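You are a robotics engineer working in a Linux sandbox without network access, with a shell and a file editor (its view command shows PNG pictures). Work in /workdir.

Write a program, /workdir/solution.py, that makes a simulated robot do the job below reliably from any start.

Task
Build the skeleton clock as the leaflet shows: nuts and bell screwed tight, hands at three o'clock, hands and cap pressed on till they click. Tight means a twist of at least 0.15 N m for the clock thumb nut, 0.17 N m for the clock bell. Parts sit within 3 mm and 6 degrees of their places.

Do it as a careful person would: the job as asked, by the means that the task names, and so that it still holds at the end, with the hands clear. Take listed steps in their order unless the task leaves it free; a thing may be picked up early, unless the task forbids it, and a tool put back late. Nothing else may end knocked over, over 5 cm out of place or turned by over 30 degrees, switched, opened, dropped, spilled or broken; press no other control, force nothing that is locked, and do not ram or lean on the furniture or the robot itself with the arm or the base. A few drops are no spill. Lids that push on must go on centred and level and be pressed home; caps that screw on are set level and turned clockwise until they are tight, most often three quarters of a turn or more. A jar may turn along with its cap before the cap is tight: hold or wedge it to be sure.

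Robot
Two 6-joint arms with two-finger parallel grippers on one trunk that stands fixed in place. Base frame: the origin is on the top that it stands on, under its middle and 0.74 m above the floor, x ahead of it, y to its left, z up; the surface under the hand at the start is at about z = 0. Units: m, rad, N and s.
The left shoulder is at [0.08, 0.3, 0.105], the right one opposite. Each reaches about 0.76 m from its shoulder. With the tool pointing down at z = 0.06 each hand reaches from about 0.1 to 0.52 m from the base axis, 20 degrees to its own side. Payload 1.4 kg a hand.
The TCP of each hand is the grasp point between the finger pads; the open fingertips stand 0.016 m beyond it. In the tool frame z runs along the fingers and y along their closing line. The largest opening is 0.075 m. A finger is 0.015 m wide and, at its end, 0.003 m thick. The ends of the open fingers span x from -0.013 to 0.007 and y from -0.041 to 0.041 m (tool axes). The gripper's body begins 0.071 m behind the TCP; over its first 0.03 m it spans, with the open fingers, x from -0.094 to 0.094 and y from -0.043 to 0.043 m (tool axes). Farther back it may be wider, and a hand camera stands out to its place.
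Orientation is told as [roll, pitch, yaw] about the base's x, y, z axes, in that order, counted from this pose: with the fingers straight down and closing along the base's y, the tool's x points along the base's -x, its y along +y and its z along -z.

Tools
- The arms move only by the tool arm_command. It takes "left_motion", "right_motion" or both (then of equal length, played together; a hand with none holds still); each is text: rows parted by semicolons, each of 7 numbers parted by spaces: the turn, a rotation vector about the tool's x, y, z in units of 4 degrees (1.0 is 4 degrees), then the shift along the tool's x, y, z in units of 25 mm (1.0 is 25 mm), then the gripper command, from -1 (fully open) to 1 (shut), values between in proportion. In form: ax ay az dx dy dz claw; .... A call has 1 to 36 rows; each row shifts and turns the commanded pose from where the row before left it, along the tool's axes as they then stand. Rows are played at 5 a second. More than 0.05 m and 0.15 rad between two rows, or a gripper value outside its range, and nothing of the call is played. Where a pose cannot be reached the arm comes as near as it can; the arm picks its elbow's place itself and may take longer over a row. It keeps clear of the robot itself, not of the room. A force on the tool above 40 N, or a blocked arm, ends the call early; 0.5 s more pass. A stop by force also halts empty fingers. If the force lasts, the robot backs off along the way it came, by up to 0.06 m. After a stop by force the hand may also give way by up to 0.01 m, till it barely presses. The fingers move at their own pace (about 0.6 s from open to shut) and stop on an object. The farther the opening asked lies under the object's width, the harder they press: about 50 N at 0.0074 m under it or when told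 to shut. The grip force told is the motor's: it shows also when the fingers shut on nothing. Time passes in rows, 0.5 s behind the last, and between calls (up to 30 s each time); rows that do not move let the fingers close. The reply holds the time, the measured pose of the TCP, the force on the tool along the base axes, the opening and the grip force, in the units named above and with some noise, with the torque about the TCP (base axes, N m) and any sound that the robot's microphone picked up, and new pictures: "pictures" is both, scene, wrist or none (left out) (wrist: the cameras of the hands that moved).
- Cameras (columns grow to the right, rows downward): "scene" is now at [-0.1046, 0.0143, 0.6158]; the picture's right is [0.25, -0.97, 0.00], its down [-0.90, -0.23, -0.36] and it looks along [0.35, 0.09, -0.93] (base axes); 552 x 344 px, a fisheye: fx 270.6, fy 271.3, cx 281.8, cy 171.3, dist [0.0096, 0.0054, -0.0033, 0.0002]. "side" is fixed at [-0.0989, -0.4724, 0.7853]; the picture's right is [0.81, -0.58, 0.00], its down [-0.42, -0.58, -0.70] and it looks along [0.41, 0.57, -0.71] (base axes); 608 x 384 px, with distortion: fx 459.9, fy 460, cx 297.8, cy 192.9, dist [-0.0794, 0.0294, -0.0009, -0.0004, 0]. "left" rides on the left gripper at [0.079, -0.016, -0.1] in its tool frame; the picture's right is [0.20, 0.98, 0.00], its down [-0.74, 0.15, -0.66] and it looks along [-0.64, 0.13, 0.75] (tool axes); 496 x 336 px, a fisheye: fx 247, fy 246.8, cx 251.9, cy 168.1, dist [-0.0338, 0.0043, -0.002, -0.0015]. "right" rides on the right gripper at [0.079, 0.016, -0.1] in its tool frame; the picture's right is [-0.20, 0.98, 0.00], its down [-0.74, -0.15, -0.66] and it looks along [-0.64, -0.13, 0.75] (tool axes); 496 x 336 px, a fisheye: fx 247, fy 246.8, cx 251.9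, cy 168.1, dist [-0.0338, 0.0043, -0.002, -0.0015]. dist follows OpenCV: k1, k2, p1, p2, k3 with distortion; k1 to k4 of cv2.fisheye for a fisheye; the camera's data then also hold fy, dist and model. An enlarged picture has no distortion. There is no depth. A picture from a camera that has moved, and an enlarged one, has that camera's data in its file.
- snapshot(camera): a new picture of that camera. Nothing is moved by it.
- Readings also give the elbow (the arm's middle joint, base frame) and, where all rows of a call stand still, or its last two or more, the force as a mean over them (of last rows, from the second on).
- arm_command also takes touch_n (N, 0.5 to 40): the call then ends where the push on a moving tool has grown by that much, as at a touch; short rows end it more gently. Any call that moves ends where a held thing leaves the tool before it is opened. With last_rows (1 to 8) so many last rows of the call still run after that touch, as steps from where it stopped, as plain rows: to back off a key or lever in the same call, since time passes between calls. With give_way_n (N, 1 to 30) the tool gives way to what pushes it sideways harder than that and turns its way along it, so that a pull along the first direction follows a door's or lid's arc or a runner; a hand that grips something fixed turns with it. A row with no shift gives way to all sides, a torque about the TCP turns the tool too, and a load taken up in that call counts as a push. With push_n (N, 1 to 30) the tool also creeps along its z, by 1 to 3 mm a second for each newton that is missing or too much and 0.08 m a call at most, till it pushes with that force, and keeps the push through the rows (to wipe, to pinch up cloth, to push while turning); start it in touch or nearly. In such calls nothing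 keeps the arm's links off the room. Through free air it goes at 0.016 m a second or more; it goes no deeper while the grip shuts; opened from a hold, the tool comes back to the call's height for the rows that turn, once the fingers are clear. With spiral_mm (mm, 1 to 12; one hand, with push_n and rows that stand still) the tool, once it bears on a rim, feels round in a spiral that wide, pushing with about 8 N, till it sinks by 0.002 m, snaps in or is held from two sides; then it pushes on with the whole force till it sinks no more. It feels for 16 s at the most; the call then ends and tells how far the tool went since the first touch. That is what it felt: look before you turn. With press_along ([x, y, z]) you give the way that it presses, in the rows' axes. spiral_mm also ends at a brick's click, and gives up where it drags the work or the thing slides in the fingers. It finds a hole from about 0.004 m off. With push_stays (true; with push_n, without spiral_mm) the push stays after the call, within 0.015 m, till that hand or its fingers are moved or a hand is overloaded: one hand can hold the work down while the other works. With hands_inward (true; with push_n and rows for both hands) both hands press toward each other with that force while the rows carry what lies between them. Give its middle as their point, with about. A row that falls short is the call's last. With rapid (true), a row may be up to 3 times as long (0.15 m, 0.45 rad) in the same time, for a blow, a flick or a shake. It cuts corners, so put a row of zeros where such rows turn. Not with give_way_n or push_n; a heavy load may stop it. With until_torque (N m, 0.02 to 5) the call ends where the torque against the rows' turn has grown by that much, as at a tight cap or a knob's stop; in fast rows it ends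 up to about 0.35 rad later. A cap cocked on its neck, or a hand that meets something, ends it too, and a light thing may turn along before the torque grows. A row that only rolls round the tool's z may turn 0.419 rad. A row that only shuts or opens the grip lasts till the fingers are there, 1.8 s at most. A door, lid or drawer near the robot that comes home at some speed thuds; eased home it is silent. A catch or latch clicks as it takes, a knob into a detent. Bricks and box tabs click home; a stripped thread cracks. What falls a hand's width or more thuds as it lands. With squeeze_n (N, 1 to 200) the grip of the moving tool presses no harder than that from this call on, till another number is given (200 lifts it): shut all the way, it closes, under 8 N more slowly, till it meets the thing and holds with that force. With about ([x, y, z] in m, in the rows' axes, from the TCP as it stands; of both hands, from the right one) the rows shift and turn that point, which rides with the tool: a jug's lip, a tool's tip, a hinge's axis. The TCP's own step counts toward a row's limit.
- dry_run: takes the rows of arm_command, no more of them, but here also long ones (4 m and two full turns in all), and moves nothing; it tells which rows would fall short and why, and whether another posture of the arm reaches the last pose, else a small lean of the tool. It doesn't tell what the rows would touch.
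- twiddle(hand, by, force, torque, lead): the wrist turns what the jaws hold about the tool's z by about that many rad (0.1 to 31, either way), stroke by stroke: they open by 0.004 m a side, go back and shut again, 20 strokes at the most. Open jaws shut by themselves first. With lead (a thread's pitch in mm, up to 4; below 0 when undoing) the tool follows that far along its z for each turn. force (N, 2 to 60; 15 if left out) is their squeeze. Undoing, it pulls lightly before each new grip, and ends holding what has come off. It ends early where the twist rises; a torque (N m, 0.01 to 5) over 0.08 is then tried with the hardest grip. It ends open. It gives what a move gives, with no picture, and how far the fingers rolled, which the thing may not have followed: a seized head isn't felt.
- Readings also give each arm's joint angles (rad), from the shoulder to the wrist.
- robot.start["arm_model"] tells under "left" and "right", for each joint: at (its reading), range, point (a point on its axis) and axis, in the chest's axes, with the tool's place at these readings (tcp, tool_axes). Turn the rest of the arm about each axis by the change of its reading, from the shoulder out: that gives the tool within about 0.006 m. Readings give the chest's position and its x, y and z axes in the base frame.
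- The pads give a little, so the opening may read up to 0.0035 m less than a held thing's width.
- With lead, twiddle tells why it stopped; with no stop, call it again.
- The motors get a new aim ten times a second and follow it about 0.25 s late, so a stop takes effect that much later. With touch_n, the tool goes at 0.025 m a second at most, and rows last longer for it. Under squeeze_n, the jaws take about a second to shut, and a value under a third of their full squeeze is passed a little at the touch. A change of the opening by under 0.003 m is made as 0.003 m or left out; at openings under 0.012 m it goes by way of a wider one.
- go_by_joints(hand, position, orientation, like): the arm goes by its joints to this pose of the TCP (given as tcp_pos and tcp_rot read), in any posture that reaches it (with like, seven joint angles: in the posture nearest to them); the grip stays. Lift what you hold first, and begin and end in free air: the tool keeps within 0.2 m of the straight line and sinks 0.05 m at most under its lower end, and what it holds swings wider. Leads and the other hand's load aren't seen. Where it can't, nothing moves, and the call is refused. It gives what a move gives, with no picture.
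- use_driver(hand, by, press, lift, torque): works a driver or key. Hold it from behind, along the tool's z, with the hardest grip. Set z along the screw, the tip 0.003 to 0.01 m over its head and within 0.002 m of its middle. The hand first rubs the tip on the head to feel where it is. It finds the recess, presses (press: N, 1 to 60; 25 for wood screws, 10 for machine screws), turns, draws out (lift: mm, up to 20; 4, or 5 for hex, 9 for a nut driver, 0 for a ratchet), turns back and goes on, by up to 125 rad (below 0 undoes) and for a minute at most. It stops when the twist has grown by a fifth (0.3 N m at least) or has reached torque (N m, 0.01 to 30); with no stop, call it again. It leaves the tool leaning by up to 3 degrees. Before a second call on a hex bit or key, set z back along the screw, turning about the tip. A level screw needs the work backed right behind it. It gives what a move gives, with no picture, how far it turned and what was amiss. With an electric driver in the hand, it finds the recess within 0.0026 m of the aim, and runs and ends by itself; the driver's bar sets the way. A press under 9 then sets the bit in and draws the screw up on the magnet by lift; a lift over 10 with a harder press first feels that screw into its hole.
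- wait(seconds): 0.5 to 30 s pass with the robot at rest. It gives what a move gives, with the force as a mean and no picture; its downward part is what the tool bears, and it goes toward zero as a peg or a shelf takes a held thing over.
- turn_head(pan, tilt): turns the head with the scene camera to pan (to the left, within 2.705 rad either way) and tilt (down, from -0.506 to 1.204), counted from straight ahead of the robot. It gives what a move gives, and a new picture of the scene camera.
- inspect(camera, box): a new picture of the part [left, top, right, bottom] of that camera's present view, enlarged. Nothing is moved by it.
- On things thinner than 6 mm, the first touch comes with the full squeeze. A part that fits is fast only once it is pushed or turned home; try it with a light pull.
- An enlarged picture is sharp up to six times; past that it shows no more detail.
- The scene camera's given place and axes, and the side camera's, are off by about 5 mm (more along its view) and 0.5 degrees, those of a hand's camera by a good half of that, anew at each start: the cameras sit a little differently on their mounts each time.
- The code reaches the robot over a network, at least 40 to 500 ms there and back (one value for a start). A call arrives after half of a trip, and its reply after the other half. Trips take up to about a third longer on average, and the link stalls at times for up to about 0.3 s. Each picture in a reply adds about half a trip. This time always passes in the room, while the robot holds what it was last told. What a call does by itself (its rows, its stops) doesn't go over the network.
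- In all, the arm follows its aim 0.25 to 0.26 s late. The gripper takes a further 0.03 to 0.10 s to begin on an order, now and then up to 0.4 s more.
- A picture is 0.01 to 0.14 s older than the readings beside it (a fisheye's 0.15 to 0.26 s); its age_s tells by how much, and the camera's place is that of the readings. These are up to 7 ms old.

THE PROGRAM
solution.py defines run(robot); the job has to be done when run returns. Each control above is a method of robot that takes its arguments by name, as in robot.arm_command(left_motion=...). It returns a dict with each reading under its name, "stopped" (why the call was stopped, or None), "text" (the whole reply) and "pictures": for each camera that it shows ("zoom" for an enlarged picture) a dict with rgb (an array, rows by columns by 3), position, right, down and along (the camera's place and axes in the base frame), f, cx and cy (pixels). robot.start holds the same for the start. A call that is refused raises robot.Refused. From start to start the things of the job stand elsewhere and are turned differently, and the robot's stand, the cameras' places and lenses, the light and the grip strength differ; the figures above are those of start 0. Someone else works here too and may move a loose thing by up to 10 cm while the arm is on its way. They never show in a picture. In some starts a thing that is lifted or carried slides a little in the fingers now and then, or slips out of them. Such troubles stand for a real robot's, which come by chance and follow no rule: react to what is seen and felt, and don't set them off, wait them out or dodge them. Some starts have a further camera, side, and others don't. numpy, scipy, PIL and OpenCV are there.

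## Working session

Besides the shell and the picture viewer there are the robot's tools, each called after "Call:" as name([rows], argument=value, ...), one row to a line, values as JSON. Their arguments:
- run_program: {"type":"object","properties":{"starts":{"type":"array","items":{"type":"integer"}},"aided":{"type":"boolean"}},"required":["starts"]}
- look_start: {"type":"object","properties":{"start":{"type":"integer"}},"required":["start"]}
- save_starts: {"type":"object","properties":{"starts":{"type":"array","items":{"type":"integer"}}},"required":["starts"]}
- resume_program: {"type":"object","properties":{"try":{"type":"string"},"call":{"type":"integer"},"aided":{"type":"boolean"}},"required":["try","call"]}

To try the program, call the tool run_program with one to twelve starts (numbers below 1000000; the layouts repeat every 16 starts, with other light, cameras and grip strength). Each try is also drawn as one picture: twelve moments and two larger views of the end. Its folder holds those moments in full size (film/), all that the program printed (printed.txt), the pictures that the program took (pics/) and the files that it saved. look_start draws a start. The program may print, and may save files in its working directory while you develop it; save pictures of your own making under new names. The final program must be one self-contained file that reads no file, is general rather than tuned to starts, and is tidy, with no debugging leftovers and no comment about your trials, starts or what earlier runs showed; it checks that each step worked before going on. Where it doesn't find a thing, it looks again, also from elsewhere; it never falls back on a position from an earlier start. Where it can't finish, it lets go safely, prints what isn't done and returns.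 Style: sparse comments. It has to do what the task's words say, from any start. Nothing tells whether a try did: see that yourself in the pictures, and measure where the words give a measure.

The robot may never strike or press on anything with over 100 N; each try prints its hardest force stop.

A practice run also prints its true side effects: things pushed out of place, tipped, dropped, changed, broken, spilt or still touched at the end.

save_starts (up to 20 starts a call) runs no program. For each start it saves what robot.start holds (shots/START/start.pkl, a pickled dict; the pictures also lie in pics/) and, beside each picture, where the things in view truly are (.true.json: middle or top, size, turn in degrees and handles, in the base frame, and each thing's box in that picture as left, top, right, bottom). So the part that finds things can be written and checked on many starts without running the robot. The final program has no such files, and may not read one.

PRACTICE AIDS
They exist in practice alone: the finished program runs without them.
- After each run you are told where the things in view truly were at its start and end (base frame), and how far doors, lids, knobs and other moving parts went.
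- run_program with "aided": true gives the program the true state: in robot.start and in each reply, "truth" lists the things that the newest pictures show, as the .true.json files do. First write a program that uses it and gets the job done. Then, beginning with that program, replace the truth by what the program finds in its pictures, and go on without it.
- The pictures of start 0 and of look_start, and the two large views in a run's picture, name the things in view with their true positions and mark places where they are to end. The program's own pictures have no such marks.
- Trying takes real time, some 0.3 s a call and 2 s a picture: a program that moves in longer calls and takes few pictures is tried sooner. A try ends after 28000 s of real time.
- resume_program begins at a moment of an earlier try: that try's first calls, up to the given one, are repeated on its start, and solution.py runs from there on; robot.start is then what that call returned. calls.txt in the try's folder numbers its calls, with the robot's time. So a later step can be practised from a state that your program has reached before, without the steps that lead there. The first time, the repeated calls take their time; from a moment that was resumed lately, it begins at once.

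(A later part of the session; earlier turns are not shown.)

```bash
cd /workdir; ls; wc -l src/*.py
```

```text
__pycache__
b1.py
b2.py
ba1.pkl
ba1.py
ba2.pkl
ba2.py
ba3.pkl
ba3.py
ba4.py
bases.pkl
dbg.py
dev.py
exp.py
f1.pkl
f1.py
f10.py
f11.py
f12.py
f2.py
f3.py
f4.py
f5.py
f6.pkl
f6.py
f7.py
f8.py
f9.py
fits.py
g2.py
g3.py
g4.py
g5.py
g6.py
g_parts.py
g_plate.py
geo1.py
h1.py
h2.py
harness.py
kin.py
lab.py
mont.py
mos.py
off.py
p1.py
pics
r1.py
runs
shots
sol_main.py
sol_x2.py
solution.py
src
start0
t1.py
t2.py
t3.py
t4.py
t5.py
t6.py
t7.py
truth.py
v
vis0.py
xrun.py
   97 src/a_geometry.py
  104 src/b_shapes.py
  172 src/c_parts.py
  179 src/d_vision.py
   74 src/d_vision2.py
  282 src/e_arm.py
  216 src/f_bench.py
  253 src/g_hands.py
  240 src/h_build.py
 1617 total
```

```bash
cd /workdir; cat solution.py; echo ------; cat xrun.py; echo ------; cat dbg.py; echo -----; cat dev.py; echo -----; cat sol_main.py
```

```text
import sys; sys.path.insert(0,'/workdir')
import xrun,dbg,numpy as np
def main(S,R,b):
    b.left.clicked=b.right.clicked=False
    b.clock.add(S.HOUR.shape,S.at(0,0,58,-np.pi/2),edges=True)
    for i,step in list(enumerate(S.steps()))[17:]+list(enumerate(S.steps()))[10:12]:
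        print('fast',b.fit(*step));dbg.save(b,'%02d'%(i+1))
    b.withdraw()
def run(robot): xrun.go(robot,main,'032_start5/ck_g_738.pkl')
------
"""dev-only: run an experiment function with output to out.txt"""
import dev,dbg,traceback,contextlib,numpy as np
def go(robot,fn,ck=None):
    S=dev.load();R=dbg.install(S,robot)
    with open('out.txt','w',1) as fh, contextlib.redirect_stdout(fh):
      try: fn(S,R,dbg.load('/workdir/runs/'+ck) if ck else S.Builder(R))
      except Exception: traceback.print_exc(file=fh)
      finally: dbg.finish()
def truth(R,name,near=None,cam='left'):
    r=R.snapshot(camera=cam);ts=[t for t in r.get('truth',[]) if name in str(t.get('name'))]
    if near is not None: ts=sorted(ts,key=lambda t:np.linalg.norm(1000*np.array(t['centre'][:2])-near[:2]))[:1]
    return [{k:v for k,v in t.items() if k not in('box','name','size','boxes')} for t in ts] or str(r.get('truth'))[:300]
------
"""dev-only helpers that the #DBG lines call"""
import dev,pickle,numpy as np,cv2,time,os,harness as H,traceback
class D: n=0;robot=None;quiet=False;log=[]
def install(S,robot):
    D.robot=R=H.Rec(robot,False);H.patch(S)
    def tw(M): return S.twist(M)*[1,1,1,57.3,57.3,57.3]
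    def f(v,k=1): return '['+' '.join('%.*f'%(k,x) for x in v)+']'
    def dbg(name,p,part,fit,guess,shape=None,screens=()):
        sh=shape or part.shape;fn='%04d_%s'%(R.n,name)
        print('  ',fn,part.name[:6] if part else '','%.2f/%d'%(fit.score,fit.count),f(tw(S.inv(guess)@fit.pose)),'tilt%.0f'%np.degrees(S.tilt_of(fit.pose)))
        cv2.imwrite(fn+'.jpg',dev.draw(p,[(sh,fit.pose,screens)])[...,::-1],[1,80])
        D.log.append(dict(n=R.n,name=name,part=part and part.name,pose=fit.pose,guess=guess,camera=p.camera,f=p.f,cx=p.middle[0],cy=p.middle[1],png=cv2.imencode('.png',p.shot['rgb'])[1],grey=p.grey,gap=getattr(p.screens[0][0],'half',0)*2 if p.screens else 0,tool=p.screens[0][1] if p.screens else None,score=fit.score))
    def st(A,tag=''): print('  ',R.n,tag,'tip',f(S.carry(A.tool,(0,0,16))),'lag',f(tw(S.inv(A.reading)@A.aim)[:3]),'F',f(A.force),'M',f(A.torque,2),'gap %.1f'%A.gap,(A.reply['stopped'] or '')[:40])
    S.dbg,S.st,S.tw,S.ff=dbg,st,tw,f
    return R
def save(b,name):
    S=dev.sys.modules['S'];parts=S.LOOSE+[S.PLATE]
    class P(pickle.Pickler):
        def persistent_id(s,o):
            if o is D.robot: return 'robot'
            if isinstance(o,S.Part): return o.name
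    with open(f'ck_{name}_{D.robot.n}.pkl','wb') as fh: P(fh).dump(b)
    print('== checkpoint',name,D.robot.n,'t=%.0f cpu=%.0f'%(b.left.reply['t'],time.process_time()),flush=True)
def load(path,robot=None):
    S=dev.sys.modules['S'];parts={p.name:p for p in S.LOOSE+[S.PLATE]}
    class U(pickle.Unpickler):
        def persistent_load(s,k): return D.robot if k=='robot' else parts[k]
    b=U(open(path,'rb')).load()
    if D.robot is not None: D.robot.n=int(path.split('_')[-1][:-4])
    return b
def things(b):
    S=dev.sys.modules['S']
    print(' '.join('%s%.2f(%d,%d%s)'%(t.part.name[:3],t.score,*t.middle[:2],',%d°'%np.degrees(S.tilt_of(t.place)) if S.tilt_of(t.place)>.07 else '') for t in sorted(b.things,key=lambda t:t.part.name) if t.score>.55))
def finish(): pickle.dump(D.log,open('fits.pkl','wb'))
-----
import sys,glob,pickle,types,numpy as np,cv2
np.set_printoptions(precision=2,suppress=True,linewidth=200)
def source(): return ''.join(open(f).read() for f in sorted(glob.glob('/workdir/src/*.py')))
def load(text=None):
    m=types.ModuleType('S');sys.modules['S']=m;exec(compile(text or source(),'S','exec'),m.__dict__);return m
def shotpose(S,p): return S.axes_pose(np.array(p['position'])*1000,p['right'],p['down'],p['along'])
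def draw(pic,items,k=1,gamma=1):
    im=(255*(np.clip(pic.image,0,255)/255)**gamma).astype(np.uint8)
    if k!=1: im=cv2.resize(im,None,fx=k,fy=k,interpolation=cv2.INTER_CUBIC)
    for it in items:
        sh,M=it[:2];u=(pic.edges_of(sh,M,*it[2:3])[1]+.5)*k-.5
        for q in u: cv2.circle(im,(int(q[0]*16),int(q[1]*16)),12,(0,255,0),-1,cv2.LINE_AA,4)
    return im
def bundle(S,make,par,free,pics,Ms,doubt,reaches=(1,.6,.3,.1,0),guesses=None):
    """refine shape parameters (numeric derivative through nearest model points)"""
    par=dict(par);Ms=list(Ms);G=list(guesses or Ms)
    for reach in reaches:
      for rep in range(2):
        sh=make(par);n=len(free);N=n+6*len(pics);H=np.eye(N)*1e-2;g=np.zeros(N);sc=[]
        shs=[make({**par,k:par[k]+1e-4}) for k in free]
        for i,(p,M) in enumerate(zip(pics,Ms)):
            p=p[0] if isinstance(p,list) else p
            f=S.Fit.match(p,sh,M,reach,())
            if not f: continue
            sl,mi,cl,sk=S.Fit.misses(M,*f);w=cl/(1+(mi/sk)**2)**2/sk**2;sc.append(np.mean(cl*np.exp(-(mi/sk)**2)))
            Jm=np.zeros((len(mi),N));Jm[:,n+6*i:n+6*i+6]=sl
            from scipy.spatial import cKDTree
            for j,s2 in enumerate(shs):
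                P2=s2.outline(S.carry(S.inv(M),p.camera[:3,3]))[:,:3];d,ix=cKDTree(P2).query(f[1])
                Jm[:,j]=np.where(d<.01,((P2[ix]-f[1])*sl[:,:3]).sum(1)/1e-4,0)
            H+=Jm.T*w@Jm;g+=Jm.T@(w*mi);pr=np.array(doubt,float)**-2;s=slice(n+6*i,n+6*i+6)
            H[s,s]+=np.diag(pr);g[s]-=pr*S.twist(S.inv(G[i])@M)
        x=np.linalg.solve(H,g)
        for j,k in enumerate(free): par[k]+=x[j]
        Ms=[M@S.pose(x[n+6*i:][:3],x[n+6*i+3:][:3]) for i,M in enumerate(Ms)]
    sd=np.sqrt(np.diag(np.linalg.inv(H)))
    print({k:(round(float(par[k]),2),round(float(sd[j]),2)) for j,k in enumerate(free)},np.array(sc))
    return par,Ms
-----
import sys; sys.path.insert(0,'/workdir')
import dev,dbg,traceback,contextlib
def run(robot):
    S=dev.load();R=dbg.install(S,robot)
    with open('out.txt','w',1) as fh, contextlib.redirect_stdout(fh):
      try:
        b=S.Builder(R);b.survey();dbg.things(b);dbg.save(b,'00')
        for i,(part,seat,rise) in enumerate(S.steps()):
            b.fit(part,seat,rise);dbg.save(b,'%02d'%(i+1))
      except Exception: traceback.print_exc(file=fh)
      finally: dbg.finish()
```

```bash
cd /workdir; cat src/h_build.py
```

```text
# ---------------------------------------------------------------- building

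TIGHT = {NUT: .15, BELL: .17}
TRAVEL = {NUT: 6, BELL: 3, HOUR: 1, MINUTE: 1, CAP: 1}


class Builder(Handler):
    """Puts the parts on the clock. Seats are poses in the base's axes; at rise above its seat, a part meets its pin."""
    drift = np.eye(4)

    def sight(self, arm, point, part, place):
        """A picture of the clock round a point on it, and the base's pose as it shows behind the part."""
        screens, doubt = [(part.shape, place)], (3, 3, 3, .015, .015, .02)
        picture = arm.look(carry(self.base, point), 90)
        fit = Fit(self.clock, self.base @ self.drift, [picture], doubt, 2, screens)
        if fit.score < .62:
            stances = [at(0, 0, self.base[2, 3] + up, yaw_of(self.base) + turn)
                       for up, turn in product(range(-6, 7, 3), (-.09, -.045, 0, .045, .09))]
            starts = [M for _, M in best_places(picture, self.clock, stances, grid(self.base[:2, 3], 24, 2), 2, 4, 4)]
            fit = best_of([fit] + [Fit(self.clock, M, [picture], doubt, 2, screens) for M in [self.base] + starts])
        fit = Fit(self.clock, fit.pose, [picture], (1, 1, 1, .006, .006, .006), .7, screens)
        dbg('base', picture, None, fit, self.base, self.clock, screens)  #DBG
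        if fit.score < .45:
            raise Trouble('the clock does not show where it was')
        if apart(fit.pose, self.base) > 4:
            self.base = level(fit.pose, self.base[2, 3])
        self.drift = inv(self.base) @ fit.pose
        return picture, fit.pose

    def line_up(self, arm, part, seat, rise):
        """Brings the held part to just over its pin, by sight; gives the seat's pose as seen."""
        for gap in 3, 2, 2, 2, 2, 2, None:
            picture, base = self.sight(arm, carry(seat, UP * rise * .6), part, arm.tool @ self.hold)
            self.check_hold(arm, part, picture)
            goal = base @ seat
            miss = twist(inv(raised(goal, rise)) @ arm.tool @ self.hold)
            print('   miss', miss[:3].round(2), np.degrees(miss[3:]).round(2))  #DBG
            if not gap or norm(miss[:2]) < .55 and miss[2] < 4.5 and norm(miss[3:5]) < .012 and abs(miss[5]) * part.keyed < .012:
                return goal
            arm.approach(raised(goal, rise + gap) @ inv(self.hold))

    def enter(self, arm, part, seat, rise):
        """Gets the held part over the tip of its pin."""
        for _ in range(5):
            goal = self.line_up(arm, part, seat, rise)
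            left = arm.feel(raised(goal, max(rise - 7, -1)) @ inv(self.hold), 6, 2.5)
            st(arm, f'entered {left:.1f}')  #DBG
            if left < 3:
                return goal
            arm.move(raised(goal, rise + 6) @ inv(self.hold), pace=8)
        raise Trouble(f'the {part.name} does not go onto its pin')

    def thread(self, arm, part, seat, rises):
        """Lowers the held part down its pins till it rests."""
        for rise, onward in zip(rises, (*rises[1:], -8)):
            goal = self.enter(arm, part, seat, rise)
            left = arm.feel(raised(goal, onward + 7) @ inv(self.hold), 8, 2)
            st(arm, f'lowered {left:.1f}')  #DBG

    def seated(self, arm, part, seat, rise):
        """The part and its pose in the base's axes, if from some side it shows on its pin."""
        middle, radius = UP * part.height / 2, max(part.radius, part.height / 2)
        near = apart(arm.tool, self.base @ seat) < 25 and arm.tool[2, 2] < -.9
        goals, best = list(islice(self.viewpoints(arm, carry(self.base @ seat, middle)), 3)), (.5, None, None)
        for goal in [None] * int(near) + goals:
            if goal is not None and not self.goes(arm, goal):
                continue
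            _, base = self.sight(arm, seat[:3, 3], part, self.base @ seat)
            picture = arm.look(carry(base @ seat, middle), radius + 15, [(self.clock, base)])
            fit = Fit(part.shape, base @ seat, [picture], part.doubt(1, 2, .02), 1.5)
            if fit.score < .65:
                stances = [at(0, 0, up, turn) for up, turn in product(np.arange(0, rise, 2.5), circle(2 * part.turns if part.keyed else 1))]
                scores = [picture.scan(part.rough, base @ seat @ stance, np.zeros((1, 3)), 2)[0] for stance in stances]
                fit = best_of([fit] + [Fit(part.shape, base @ seat @ stances[i], [picture], part.doubt(1, 2, .04), 1.5)
                                       for i in np.argsort(scores)[-5:]])
            dbg('seated', picture, part, fit, base @ seat)  #DBG
            place = twelve_ahead(picture, fit.pose) if part is DIAL else fit.pose
            if fit.score > best[0] and fit.count > 50 and apart(place, base @ seat) < 5:
                best = fit.score, Thing(part, place, eye=picture.camera[:3, 3]), inv(base) @ place
            if best[0] > .65:
                break
        return best[1:]

    def sweep(self, arm, part, axis):
        """The widest range of headings, clockwise, through which the hand can turn a part on this upright axis."""
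        cloud, best, run = self.cloud(arm), [], []
        for heading in arm.bearing(axis) + np.arange(1.8, -1.65, -.1):
            tool = at(*axis) @ part.grasp(heading, .1)
            free = arm.ease(cloud, tool, raised(tool, 5)) > 0 and self.room(raised(tool, 2), part.width + 13, cloud) > 0
            run = run + [heading] if free else []
            best = max(best, run, key=len)
        if len(best) < 4:
            raise Trouble(f'there is no room to turn the {part.name}')
        return best

    def screw(self, arm, thing):
        """Turns a part that rests on its thread, stroke by stroke; tells whether it got tight."""
        part, drags, stops = thing.part, [], 0
        headings = self.sweep(arm, part, thing.place[:3, 3])

        def grasp(heading, up):
            return at(*thing.place[:3, 3] + up * UP) @ part.grasp(heading, .1)

        arm.open(part.width + 13)
        self.go(arm, grasp(headings[0], part.height - part.grip + 8))
        for _ in range(100 * TRAVEL[part] // len(headings) + 4):
            if not self.locate(arm, thing, 3):
                raise Trouble(f'the {part.name} does not show on its thread')
            arm.settle(grasp(headings[0], 1), 1., 2)
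            arm.shut(30 if part is NUT and not stops else 200)
            axis, start = thing.place[:3, 3], arm.tool
            stopped = arm.move(*(spun(start, axis, heading - headings[0]) for heading in headings[1:]), until_torque=.2)
            st(arm, f'turned z {thing.place[2, 3]:.1f}')  #DBG
            if stopped:
                stops += 1
                tight = self.tighten(arm, axis, np.median(drags or [.15]) + TIGHT[part] + .06)
                if tight or stops > 4:
                    self.release(arm, part, part.height - part.grip + 35, 13)
                    return tight
            else:
                drags.append(arm.torque[2])
            arm.open(part.width + 13)
            now = int(np.argmin(abs(wrap(headings - heading_of(arm.tool)))))
            arm.move(*(grasp(heading, 3) for heading in headings[now::-1]), fine=False)
        return False

    @staticmethod
    def tighten(arm, axis, torque):
        """Turns on in small steps till the wrist holds this torque at rest."""
        arm.shut()
        held = 0
        for _ in range(12):
            arm.move(spun(arm.tool, axis, -.03), pace=10)
            st(arm, f'tighten {torque:.2f}')  #DBG
            held = held + 1 if arm.torque[2] > torque else 0
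            if held > 1:
                return True
        return False

    def press(self, arm, thing):
        """Pushes on the part's top with the fingertips, either side of the arbor; tells whether it clicked."""
        part, cloud = thing.part, self.cloud(arm)

        def over(up, turn, lean):
            top = carry(thing.place, UP * part.height)
            return tool_at(top + up * UP, arm.bearing(top) + turn, lean) @ at(-3, 0)

        way = max(product((0, .6, -.6), (.1, .25)), key=lambda way: arm.ease(cloud, over(0, *way), over(15, *way)) - way[1])
        arm.open(20)
        self.go(arm, over(14, *way))
        for up in 6, 3:
            if not self.locate(arm, thing, 3):
                raise Trouble(f'the {part.name} does not show on the arbor')
            arm.approach(over(up, *way))
        arm.open(3 if part is CAP else 7)
        arm.feel(over(-2, *way), 5)
        for force in 10, 15, 20, 25, 30, None:
            if arm.clicked:
                break
            if force:
                arm.send([arm.row()] * 10, push_n=force, press_along=[float(k) for k in -arm.tool[2, :3]])
            else:
                arm.move(raised(arm.tool, -4), pace=1)
            st(arm, f'pressed {force} {arm.reply.get("heard")}')  #DBG
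        arm.move(over(5, *way), pace=3, fine=False)
        self.release(arm, part, 40)
        return arm.clicked

    def fetch(self, part, seat, rise, thing=None):
        """Gets such a part into the left hand, held so that it can go to the seat; gives the seat as it will be turned."""
        for _ in range(3):
            thing = thing or self.find(part)
            places = [thing.place]
            if part is PILLAR and tilt_of(thing.place) > .7:
                places.append(thing.place @ pose(UP * part.height, (np.pi, 0, 0)))
            for thing.place in places:
                merit, grasp, goal = self.plan(self.left, thing, self.base @ seat, rise + 12, not part.keyed)
                print('plan', part.name, thing.middle.round(), round(thing.score, 2), 'tilt %.0f' % np.degrees(tilt_of(thing.place)), 'merit', round(merit, 2), merit and 'lean %.2f' % -np.arcsin(grasp[2, 0]))  #DBG
                if merit > .2:
                    self.pick(self.left, thing, grasp)
                    return inv(self.base) @ goal
            thing = self.stage(thing, places, self.base @ seat)
        raise Trouble(f'the {part.name} does not come within reach')

    def fit(self, part, seat, *rises):
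        """Puts such a part on its seat and makes it fast; tells whether it was felt or heard to be fast."""
        arm, travel = self.left, TRAVEL.get(part, 0)
        rest, brought, fast, tries = raised(seat, travel), False, not travel, 0
        for _ in range(16):
            try:
                self.recover()
                thing, place = self.seated(arm, part, seat if fast else rest, rises[0]) if brought else (None, None)
                up = place[2, 3] - seat[2, 3] if thing else np.inf
                if thing and up < travel + 2 and tilt_of(place) < .07 and abs(yaw_of(inv(seat) @ place)) * part.keyed < .07:
                    if (fast or arm.clicked and part not in TIGHT) and up < 2 or tries > 2:
                        self.clock.add(part.shape, seat, edges=True)
                        return tries < 3 or fast and up < 2
                    tries += 1
                    fast = self.screw(arm, thing) if part in TIGHT else self.press(arm, thing)
                    continue
                turned = self.fetch(part, rest, rises[0], thing)
                brought, fast, arm.clicked = True, not travel, False
                self.bring(arm, part, self.base @ turned, rises[0] + 10)
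                self.thread(arm, part, turned, rises)
                self.release(arm, part, part.height - part.grip + 35)
            except Trouble as trouble:
                print(f'Trying again: {trouble}.')
        raise Lost(f'the {part.name} does not get into its place')

    def withdraw(self):
        """Lets go of whatever is held, on the bench if it can, and parks both arms."""
        for step in self.recover, lambda: self.use(self.right), lambda: self.use(self.left):
            try:
                step()
            except (Trouble, Lost) as trouble:
                print(f'While withdrawing: {trouble}.')


def steps():
    """The leaflet's steps: the part, its seat, and how far above its resting place it meets pins."""
    train = [(part, at(x, y), top) for part, (x, y, top) in zip((BARREL, BRASS, COPPER, ESCAPE, ANCHOR), PINS.values())]
    frame = [(PILLAR, at(x, y), 57) for x, y in STUDS] + [(PLATE, at(0, 0, 44), 44, 13)]
    fixings = [(NUT, at(x, y, 47), 4) for x, y in STUDS] + [(BELL, at(130, 0, 20), 21)]
    face = [(DIAL, at(0, 0, 41), 41, 6), (HOUR, at(0, 0, 58, -np.pi / 2), 29), (MINUTE, at(0, 0, 68), 19), (CAP, at(0, 0, 78), 9)]
    return train + frame + fixings + face


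def run(robot):
    builder, todo = Builder(robot), steps()
    try:
        builder.survey()
        while todo:
            if not builder.fit(*todo[0]):
                print(f'Not sure: the {todo[0][0].name} is in its place, but was not felt or heard to be fast.')
            del todo[0]
    except (Trouble, Lost) as trouble:
        print(f'Stopped: {trouble}. Not done: {", ".join(step[0].name for step in todo)}.')
    else:
        print('The clock is built.')
    builder.withdraw()
```

```bash
cd /workdir; cat src/a_geometry.py src/b_shapes.py src/c_parts.py
```

```text
"""Builds the skeleton clock. Lengths are in mm, angles in rad, poses are 4 x 4 matrices."""
from itertools import islice, product

import cv2
import numpy as np
from scipy.ndimage import median_filter
from scipy.optimize import least_squares
from scipy.spatial import cKDTree
from scipy.spatial.distance import cdist

inv, norm, deg = np.linalg.inv, np.linalg.norm, np.radians
UP = np.array([0., 0., 1.])
DOWN = np.diag([-1., 1., -1., 1.])


class Trouble(Exception):
    """A try at a step did not work."""


class Lost(Exception):
    """A step cannot be done."""


# ---------------------------------------------------------------- geometry

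def pose(place=(0, 0, 0), turn=(0, 0, 0)):
    M = np.eye(4)
    M[:3, :3] = cv2.Rodrigues(np.array(turn, float))[0]
    M[:3, 3] = place
    return M


def at(x, y, z=0., yaw=0.):
    return pose((x, y, z), (0, 0, yaw))


def raised(M, by):
    return at(0, 0, by) @ M


def axes_pose(place, x, y, z):
    u, _, v = np.linalg.svd(np.array([x, y, z], float).T)
    M = pose(place)
    M[:3, :3] = u @ v
    return M


def turn_of(M):
    return cv2.Rodrigues(np.ascontiguousarray(M[:3, :3]))[0].ravel()


def twist(M):
    return np.r_[M[:3, 3], turn_of(M)]


def carry(M, points):
    return np.asarray(points) @ M[:3, :3].T + M[:3, 3]


def wrap(angle):
    return (angle + np.pi) % (2 * np.pi) - np.pi


def circle(count):
    return np.linspace(0, 2 * np.pi, count, endpoint=False)


def yaw_of(M):
    return np.arctan2(M[1, 0], M[0, 0])


def tilt_of(M):
    return np.arccos(np.clip(M[2, 2], -1, 1))


def apart(A, B):
    return norm(A[:2, 3] - B[:2, 3])


def level(M, z=None):
    return at(M[0, 3], M[1, 3], M[2, 3] if z is None else z, yaw_of(M))


def spun(M, axis, angle):
    """M, turned about the upright line through the point axis."""
    return at(*axis, angle) @ at(*-axis) @ M


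def heading_of(tool):
    return np.arctan2(-tool[0, 1], tool[1, 1])


def tool_at(tip, yaw, lean=0.):
    """The TCP's pose with the fingertips at tip; a lean points them away from the camera's side."""
    return at(*tip, yaw) @ pose(turn=(0, -lean, 0)) @ DOWN @ at(0, 0, -TIP)


# ---------------------------------------------------------------- shapes

class Shape:
    """A thing's edges (point, tangent, is it a printed line), its turned walls and its solid bulk."""

    def __init__(self, step=1.):
        self.step = step
        self.edges = np.zeros((0, 7))
        self.walls = np.zeros((0, 6))
        self.rods = np.zeros((0, 5))
        self.blocks = np.zeros((0, 6))

    def spread(self, length, least):
        n = max(least, int(length / self.step))
        return (np.arange(n) + .5) / n

    def ring(self, r, z, x=0., y=0., printed=False):
        a = 2 * np.pi * self.spread(2 * np.pi * min(r, 3.5 * r ** .5), 20)
        c, s, one = np.cos(a), np.sin(a), np.ones_like(a)
        self.edges = np.vstack([self.edges, np.c_[x + r * c, y + r * s, z * one, -s, c, 0 * one, printed * one]])
        return self

    def path(self, corners, z=None):
        corners = np.array([c if z is None else (*c, z) for c in corners], float)
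        for a, b in zip(corners, corners[1:]):
            t = self.spread(norm(b - a), 2)[:, None]
            rows = np.c_[a + t * (b - a), np.tile((b - a) / norm(b - a), (len(t), 1)), 0 * t]
            self.edges = np.vstack([self.edges, rows])
        return self

    def rectangle(self, x0, x1, y0, y1, z):
        return self.path([(x0, y0), (x1, y0), (x1, y1), (x0, y1), (x0, y0)], z)

    def wall(self, profile, x=0., y=0.):
        for (r0, z0), (r1, z1) in zip(profile, profile[1:]):
            t = self.spread(np.hypot(r1 - r0, z1 - z0), 2)
            one = np.ones_like(t)
            rows = np.c_[x * one, y * one, r0 + t * (r1 - r0), z0 + t * (z1 - z0), (z1 - z0) * one, (r0 - r1) * one]
            self.walls = np.vstack([self.walls, rows])
        return self

    def rod(self, r, z0, z1, x=0., y=0.):
        self.rods = np.vstack([self.rods, [x, y, r, z0, z1]])
        return self

    def tube(self, r, z0, z1, x=0., y=0.):
        return self.rod(r, z0, z1, x, y).wall([(r, z0 + .7), (r, z1 - .7)], x, y)

    def block(self, x0, x1, y0, y1, z0, z1):
        self.blocks = np.vstack([self.blocks, [x0, y0, z0, x1, y1, z1]])
        return self

    def add(self, other, M, edges=False):
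        """Takes in the bulk, and if asked the edges, of an upright shape at M."""
        for x, y, r, z0, z1 in other.rods:
            x, y, z = carry(M, (x, y, z0))
            self.rod(r, z, z + z1 - z0, x, y)
        self.blocks = np.vstack([self.blocks, other.blocks + np.tile(M[:3, 3], 2)])
        if edges:
            e = other.edges
            self.edges = np.vstack([self.edges, np.c_[carry(M, e[:, :3]), e[:, 3:6] @ M[:3, :3].T, e[:, 6]]])
        return self

    def skin(self):
        """Points spread over the bulk's top and rim."""
        points = []
        for x, y, r, z0, z1 in self.rods:
            for ring in np.arange(r, 0, -5):
                a = np.linspace(0, 2 * np.pi, int(1.5 * ring) + 5)[1:]
                for z in np.linspace(z0, z1, int((z1 - z0) / 10) + 2) if ring == r else (z1,):
                    points.append(np.c_[x + ring * np.cos(a), y + ring * np.sin(a), z + 0 * a])
        for x0, y0, _, x1, y1, z in self.blocks:
            x, y = np.meshgrid(np.linspace(x0, x1, int((x1 - x0) / 7) + 2), np.linspace(y0, y1, int((y1 - y0) / 7) + 2))
            points.append(np.c_[x.ravel(), y.ravel(), np.full(x.size, z)])
        return np.vstack(points)

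    def hides(self, points, eye):
        """Which points have some of this shape between them and the eye."""
        ray = (eye - points)[:, None] + 1e-9
        points = points[:, None]
        x, y, r, z0, z1 = self.rods.T
        a, b = (z0 + .15 - points[..., 2]) / ray[..., 2], (z1 - .15 - points[..., 2]) / ray[..., 2]
        t0, t1 = np.maximum(np.minimum(a, b), 0), np.minimum(np.maximum(a, b), 1)
        qx, qy = points[..., 0] - x, points[..., 1] - y
        t = np.clip(-(qx * ray[..., 0] + qy * ray[..., 1]) / (ray[..., :2] ** 2).sum(2), t0, np.maximum(t0, t1))
        hidden = ((t1 > t0) & (np.hypot(qx + t * ray[..., 0], qy + t * ray[..., 1]) < r - .1)).any(1)
        a, b = (self.blocks[:, :3] + .1 - points) / ray, (self.blocks[:, 3:] - .1 - points) / ray
        t0, t1 = np.maximum(np.minimum(a, b).max(2), 0), np.minimum(np.maximum(a, b).min(2), 1)
        return hidden | (t1 > t0).any(1)

    def outline(self, eye):
        """The edges and wall contours that are seen from eye."""
        x, y, r, z, out, up = self.walls.T
        cosine = (r - up * (eye[2] - z) / out) / (np.hypot(eye[0] - x, eye[1] - y) + 1e-9)
        rows = [self.edges]
        for side in (1, -1):
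            a = np.arctan2(eye[1] - y, eye[0] - x) + side * np.arccos(np.clip(cosine, -1, 1))
            points = np.c_[x + r * np.cos(a), y + r * np.sin(a), z]
            along = np.cross(np.c_[out * np.cos(a), out * np.sin(a), up], eye - points)
            rows.append(np.c_[points, along / norm(along, axis=1)[:, None], 0 * z][abs(cosine) < 1])
        rows = np.vstack(rows)
        return rows[~self.hides(rows[:, :3], eye)]


TIP = 16.
STUDS = [(85, -55), (85, 55), (-65, -55), (-65, 55)]
PINS = {'barrel': (-42.6, 0, 18), 'brass wheel': (0, 0, 88), 'copper wheel': (27.4, -27.3, 36),
        'escape wheel': (48.6, 0, 41), 'anchor': (79, 0, 41)}
DECK = 25.


def base_shape():
    s = Shape(2.).rectangle(-78, 98, -66, 66, 0).block(-78, 98, -66, 66, -4, 0).block(-88, 165, -81, 81, -DECK, -4)
    for (x, y, top), mark in zip(PINS.values(), (33.8, 29.85, 25.8, 19.3, 0)):
        s.ring(8, 0, x, y).tube(2.5, 0, top - 3, x, y).rod(1.6, 0, top, x, y)
        if mark:
            s.ring(mark, 0, x, y, printed=True)
    for x, y in STUDS:
        s.tube(2.8, 0, 45, x, y).rod(2.8, 45, 57, x, y)
    return s.tube(5.9, 2, 33, 130).rod(5.9, -4, 44, 130)


def plate_shape():
    s = Shape(2.).rectangle(-78, 98, -66, 66, 3).rectangle(-64, -12, -44, 44, 3).rectangle(12, 72, -44, 44, 3)
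    for x, y, r in [(x, y, 3.75) for x, y in STUDS] + [(0, 0, 3.15), (0, 30, 2.8), (0, -30, 2.8)]:
        s.ring(r, 3, x, y)
    for bar in ((-78, 98, 44, 66), (-78, 98, -66, -44), (-78, -64, -44, 44), (-12, 12, -44, 44), (72, 98, -44, 44)):
        s.block(*bar, 0, 3)
    return s


def barrel_shape():
    s = Shape().ring(2.9, 16).ring(8, 16).ring(25, 15.35).ring(26, 14.2)
    return s.tube(26, 2.6, 14.2).rod(25, 14, 15.35).rod(33, 0, 2.6)


def wheel_shape(height, face, rim, teeth, bush=0):
    s = Shape(.8).ring(2.95, height).ring(7.82, height).ring(rim, face).ring(7.82, face)
    s.tube(7.82, face, height).rod(teeth, face - 2.6, face - .1).rod(9, 0, face - 1)
    return s.ring(bush, height) if bush else s


def anchor_shape():
    s = Shape(.8).ring(2.95, 42).ring(7, 42).ring(2.95, 0).ring(7, 0).tube(7, 0, 42)
    for k in (1, -1):
        s.path([(x, k * y) for x, y in ((3, 6.6), (-6.1, 25), (-13.9, 25), (-18.8, 19.6), (-8.3, 21), (-3.2, 6.3))], 30.4)
        for x, y in ((-1.5, 9), (-3.2, 13.5), (-5, 18), (-7, 22.5), (-11, 23), (-15, 21.5)):
            s.rod(2.5, 27.5, 30.3, x, k * y)
    return s


def pillar_shape():
    s = Shape(.8).ring(3.45, 44).ring(9, 44).ring(9, 40).ring(3.45, 0).ring(9, 0).ring(9, 4)
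    return s.tube(7, 6, 38).tube(9, 0, 4).tube(9, 40, 44).rod(7, 0, 44)


def nut_shape():
    return Shape(.7).ring(3.4, 14).ring(11.04, 14).ring(7.5, 0).rod(7.5, 0, 4).tube(12, 4, 13).rod(11, 4, 14)


def hand_shape(length, width):
    s = Shape(.7).ring(2.83, 10).ring(8, 10).ring(8, 0).tube(8, 0, 10)
    s.path([(7.8, 1.9), (.715 * length, width), (length, 0), (.715 * length, -width), (7.8, -1.9)], 1)
    for x in np.arange(9, length, 3):
        s.rod(1.2, 0, .9, x)
    return s


def bell_shape():
    s = Shape(.8).ring(26.2, 0).wall([(26.2, 0), (25.7, 7), (21.3, 13.6)]).ring(21.1, 14.1).rod(25.4, 0, 7).rod(20.9, 0, 14)
    s.ring(8.05, 19.1).tube(8.05, 19.1, 29).ring(8.5, 32.2).rod(8.2, 29, 32.3).rod(5, 32, 35)
    return s.wall([(8.5, 32.2), (1, 40.2)]).ring(1, 40.2).rod(.9, 32, 40)


def dial_shape(hours=12):
    s = Shape().ring(3.15, 17).ring(10.45, 17).ring(10.45, 8.1).tube(10.45, 8.1, 17).ring(48, 8.1)
    s.rod(48, 6, 8.1).rod(2.5, 0, 6, 0, 30).rod(2.5, 0, 6, 0, -30)
    for way, side in product(circle(hours), (.55, -.55)):
        s.path(carry(at(0, 0, 8.1, way), [(40.2, side, 0), (43.8, side, 0)]))
    return s.ring(44.44, 8.1, printed=True) if hours else s


def cap_shape():
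    a = np.linspace(0, 1.4, 30)
    return Shape(.5).ring(6.9, 0).tube(6.9, 0, 10).wall(list(zip(6.9 * np.cos(a), 10 + 6 * np.sin(a)))).rod(3, 0, 15.4)


def leaflet_shape():
    return Shape(6.).path([(0, -214, 1), (0, 214, 1), (149, 214, 266), (149, -214, 266), (0, -214, 1)])


def fingers_shape(gap):
    s = Shape(.6)
    for k in (1, -1):
        for line in ([(6.2, 3.26, 13.3), (6.2, 7.16, -8.9)], [(6.2, 7.66, -11.9), (6.2, 11.06, -20.4)],
                     [(6.1, .2, 14.65), (6.1, .9, 14.65)], [(6.2, 1.2, 15.3), (6.2, 2.2, 15.3)],
                     [(5.1, 0, 14.65), (-1.3, 0, 14.65)]):
            s.path([(x, k * (gap / 2 + y), z) for x, y, z in line])
    return s


class Part:
    """A kind of part. It is gripped across width, with the fingertips at grip over its foot.
    Its colour shows on the ring (radius, height). It is looked for turns ways round, or by a rough shape."""

    def __init__(self, name, shape, width, grip, colour, ring, count=1, turns=1, rough=None):
        self.name, self.shape, self.width, self.grip = name, shape, width, grip
        self.colour, self.patch, self.count, self.turns = colour, Shape(3.).ring(*ring).edges[:, :3], count, turns
        self.skin, self.rough, self.keyed = shape.skin(), rough or shape, turns > 1 or rough is not None
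        self.height, self.radius = self.skin[:, 2].max(), norm(self.skin[:, :2], axis=1).max()

    def doubt(self, shift, lift, tilt):
        return shift, shift, lift, tilt, tilt, .15 if self.keyed else 1e-4

    def grasp(self, yaw, lean):
        """The TCP's pose in the part's axes."""
        height = self.grip + 4 * np.cos(lean) + 6.5 * abs(np.sin(lean))
        return tool_at((0, 0, height), yaw, lean) @ at(0, 0, 4)

    def stances(self, tipped=False):
        """Its poses on the bench: the usual ones, or those tipped or lying."""
        stances = []
        for tilt in (.2, .42, .66, .95, 1.25, np.pi / 2) if tipped else (0, .14) if self is DIAL else (0,):
            for way, yaw in product(circle(int(18 * np.sin(tilt) + 4) if tilt else 1), circle(self.turns)):
                M = at(0, 0, 0, way) @ pose(turn=(tilt, 0, 0)) @ at(0, 0, -self.height / 2, yaw)
                stances.append(raised(M, 3 - carry(M, self.skin)[:, 2].min()))
        return stances


BARREL = Part('barrel', barrel_shape(), 52, 5, 'brass', (16, 15.2))
BRASS = Part('brass wheel', wheel_shape(34, 20.5, 25, 30, 6.57), 15.6, 23.5, 'brass', (26.5, 20.5))
COPPER = Part('copper wheel', wheel_shape(38, 25.5, 21, 26, 6.57), 15.6, 28, 'copper', (22.5, 25.5))
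ESCAPE = Part('escape wheel', wheel_shape(42, 30.5, 14.5, 19.5), 15.6, 33, 'steel', (15.6, 30.5))
ANCHOR = Part('anchor', anchor_shape(), 14, 33, 'blue', (4, 28), turns=12)
PILLAR = Part('pillar', pillar_shape(), 18, 34, 'brass', (3, 24), count=4)
PLATE = Part('front plate', plate_shape(), 24, -4, 'brass', (8, 3), turns=24)
NUT = Part('thumb nut', nut_shape(), 24, 4, 'brass', (7, 10), count=4)
BELL = Part('bell', bell_shape(), 16.5, 22, 'steel', (15, 14))
DIAL = Part('dial', dial_shape(), 21, 10, 'steel', (20, 8), rough=dial_shape(0))
HOUR = Part('hour hand', hand_shape(30, 5.25), 16, 2.5, 'black', (5, 7), turns=16)
MINUTE = Part('minute hand', hand_shape(44, 3.2), 16, 2.5, 'black', (5, 7), turns=24)
CAP = Part('cap', cap_shape(), 14, 2, 'brass', (4, 8))
LOOSE = [BARREL, BRASS, COPPER, ESCAPE, ANCHOR, PILLAR, NUT, BELL, DIAL, HOUR, MINUTE, CAP]


class Gripper:
    """The gripper's bulk in tool axes, at one opening."""
    LEVELS = [-62, -49, -37, -25, -7, 7, 16]
    BACK = [-94, -92, -58, -42, -24, -13, -6]
    THICK = [36, 34, 22, 14, 7.5, 4.5, 3]

    def __init__(self, gap):
        self.half = gap / 2
        wide = max(50, self.half + 36)
        self.boxes = np.array([(-96, -wide, -90, 9, wide, -62), (-96, -36, -270, -10, 36, -90), (-10, -30, -135, 100, 30, -84)])

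    def finger_distance(self, points):
        x, y, z = np.moveaxis(points, -1, 0)
        y = abs(y) - self.half
        dx = np.maximum(.75 * (np.interp(z, self.LEVELS, self.BACK) - x), x - 7)
        dy = np.maximum(-y, .9 * (y - np.interp(z, self.LEVELS, self.THICK)))
        return np.maximum(np.maximum(dx, dy), np.maximum(z - TIP, -62 - z))

    def distance(self, points):
        outside = np.maximum(self.boxes[:, :3] - points[:, None], points[:, None] - self.boxes[:, 3:]).max(2)
        return np.minimum(self.finger_distance(points), outside.min(1))

    def lowest(self, tool):
        """The height of the body's lowest corner."""
        return tool[2, 3] + np.minimum(self.boxes[:, :3] * tool[2, :3], self.boxes[:, 3:] * tool[2, :3]).sum(1).min()

    def hides(self, points, eye):
        shares = np.linspace(.01, .85, 50)[:, None] ** 1.3
        return (self.finger_distance(points[:, None] + shares * (eye - points)[:, None]) < .6).any(1)
```

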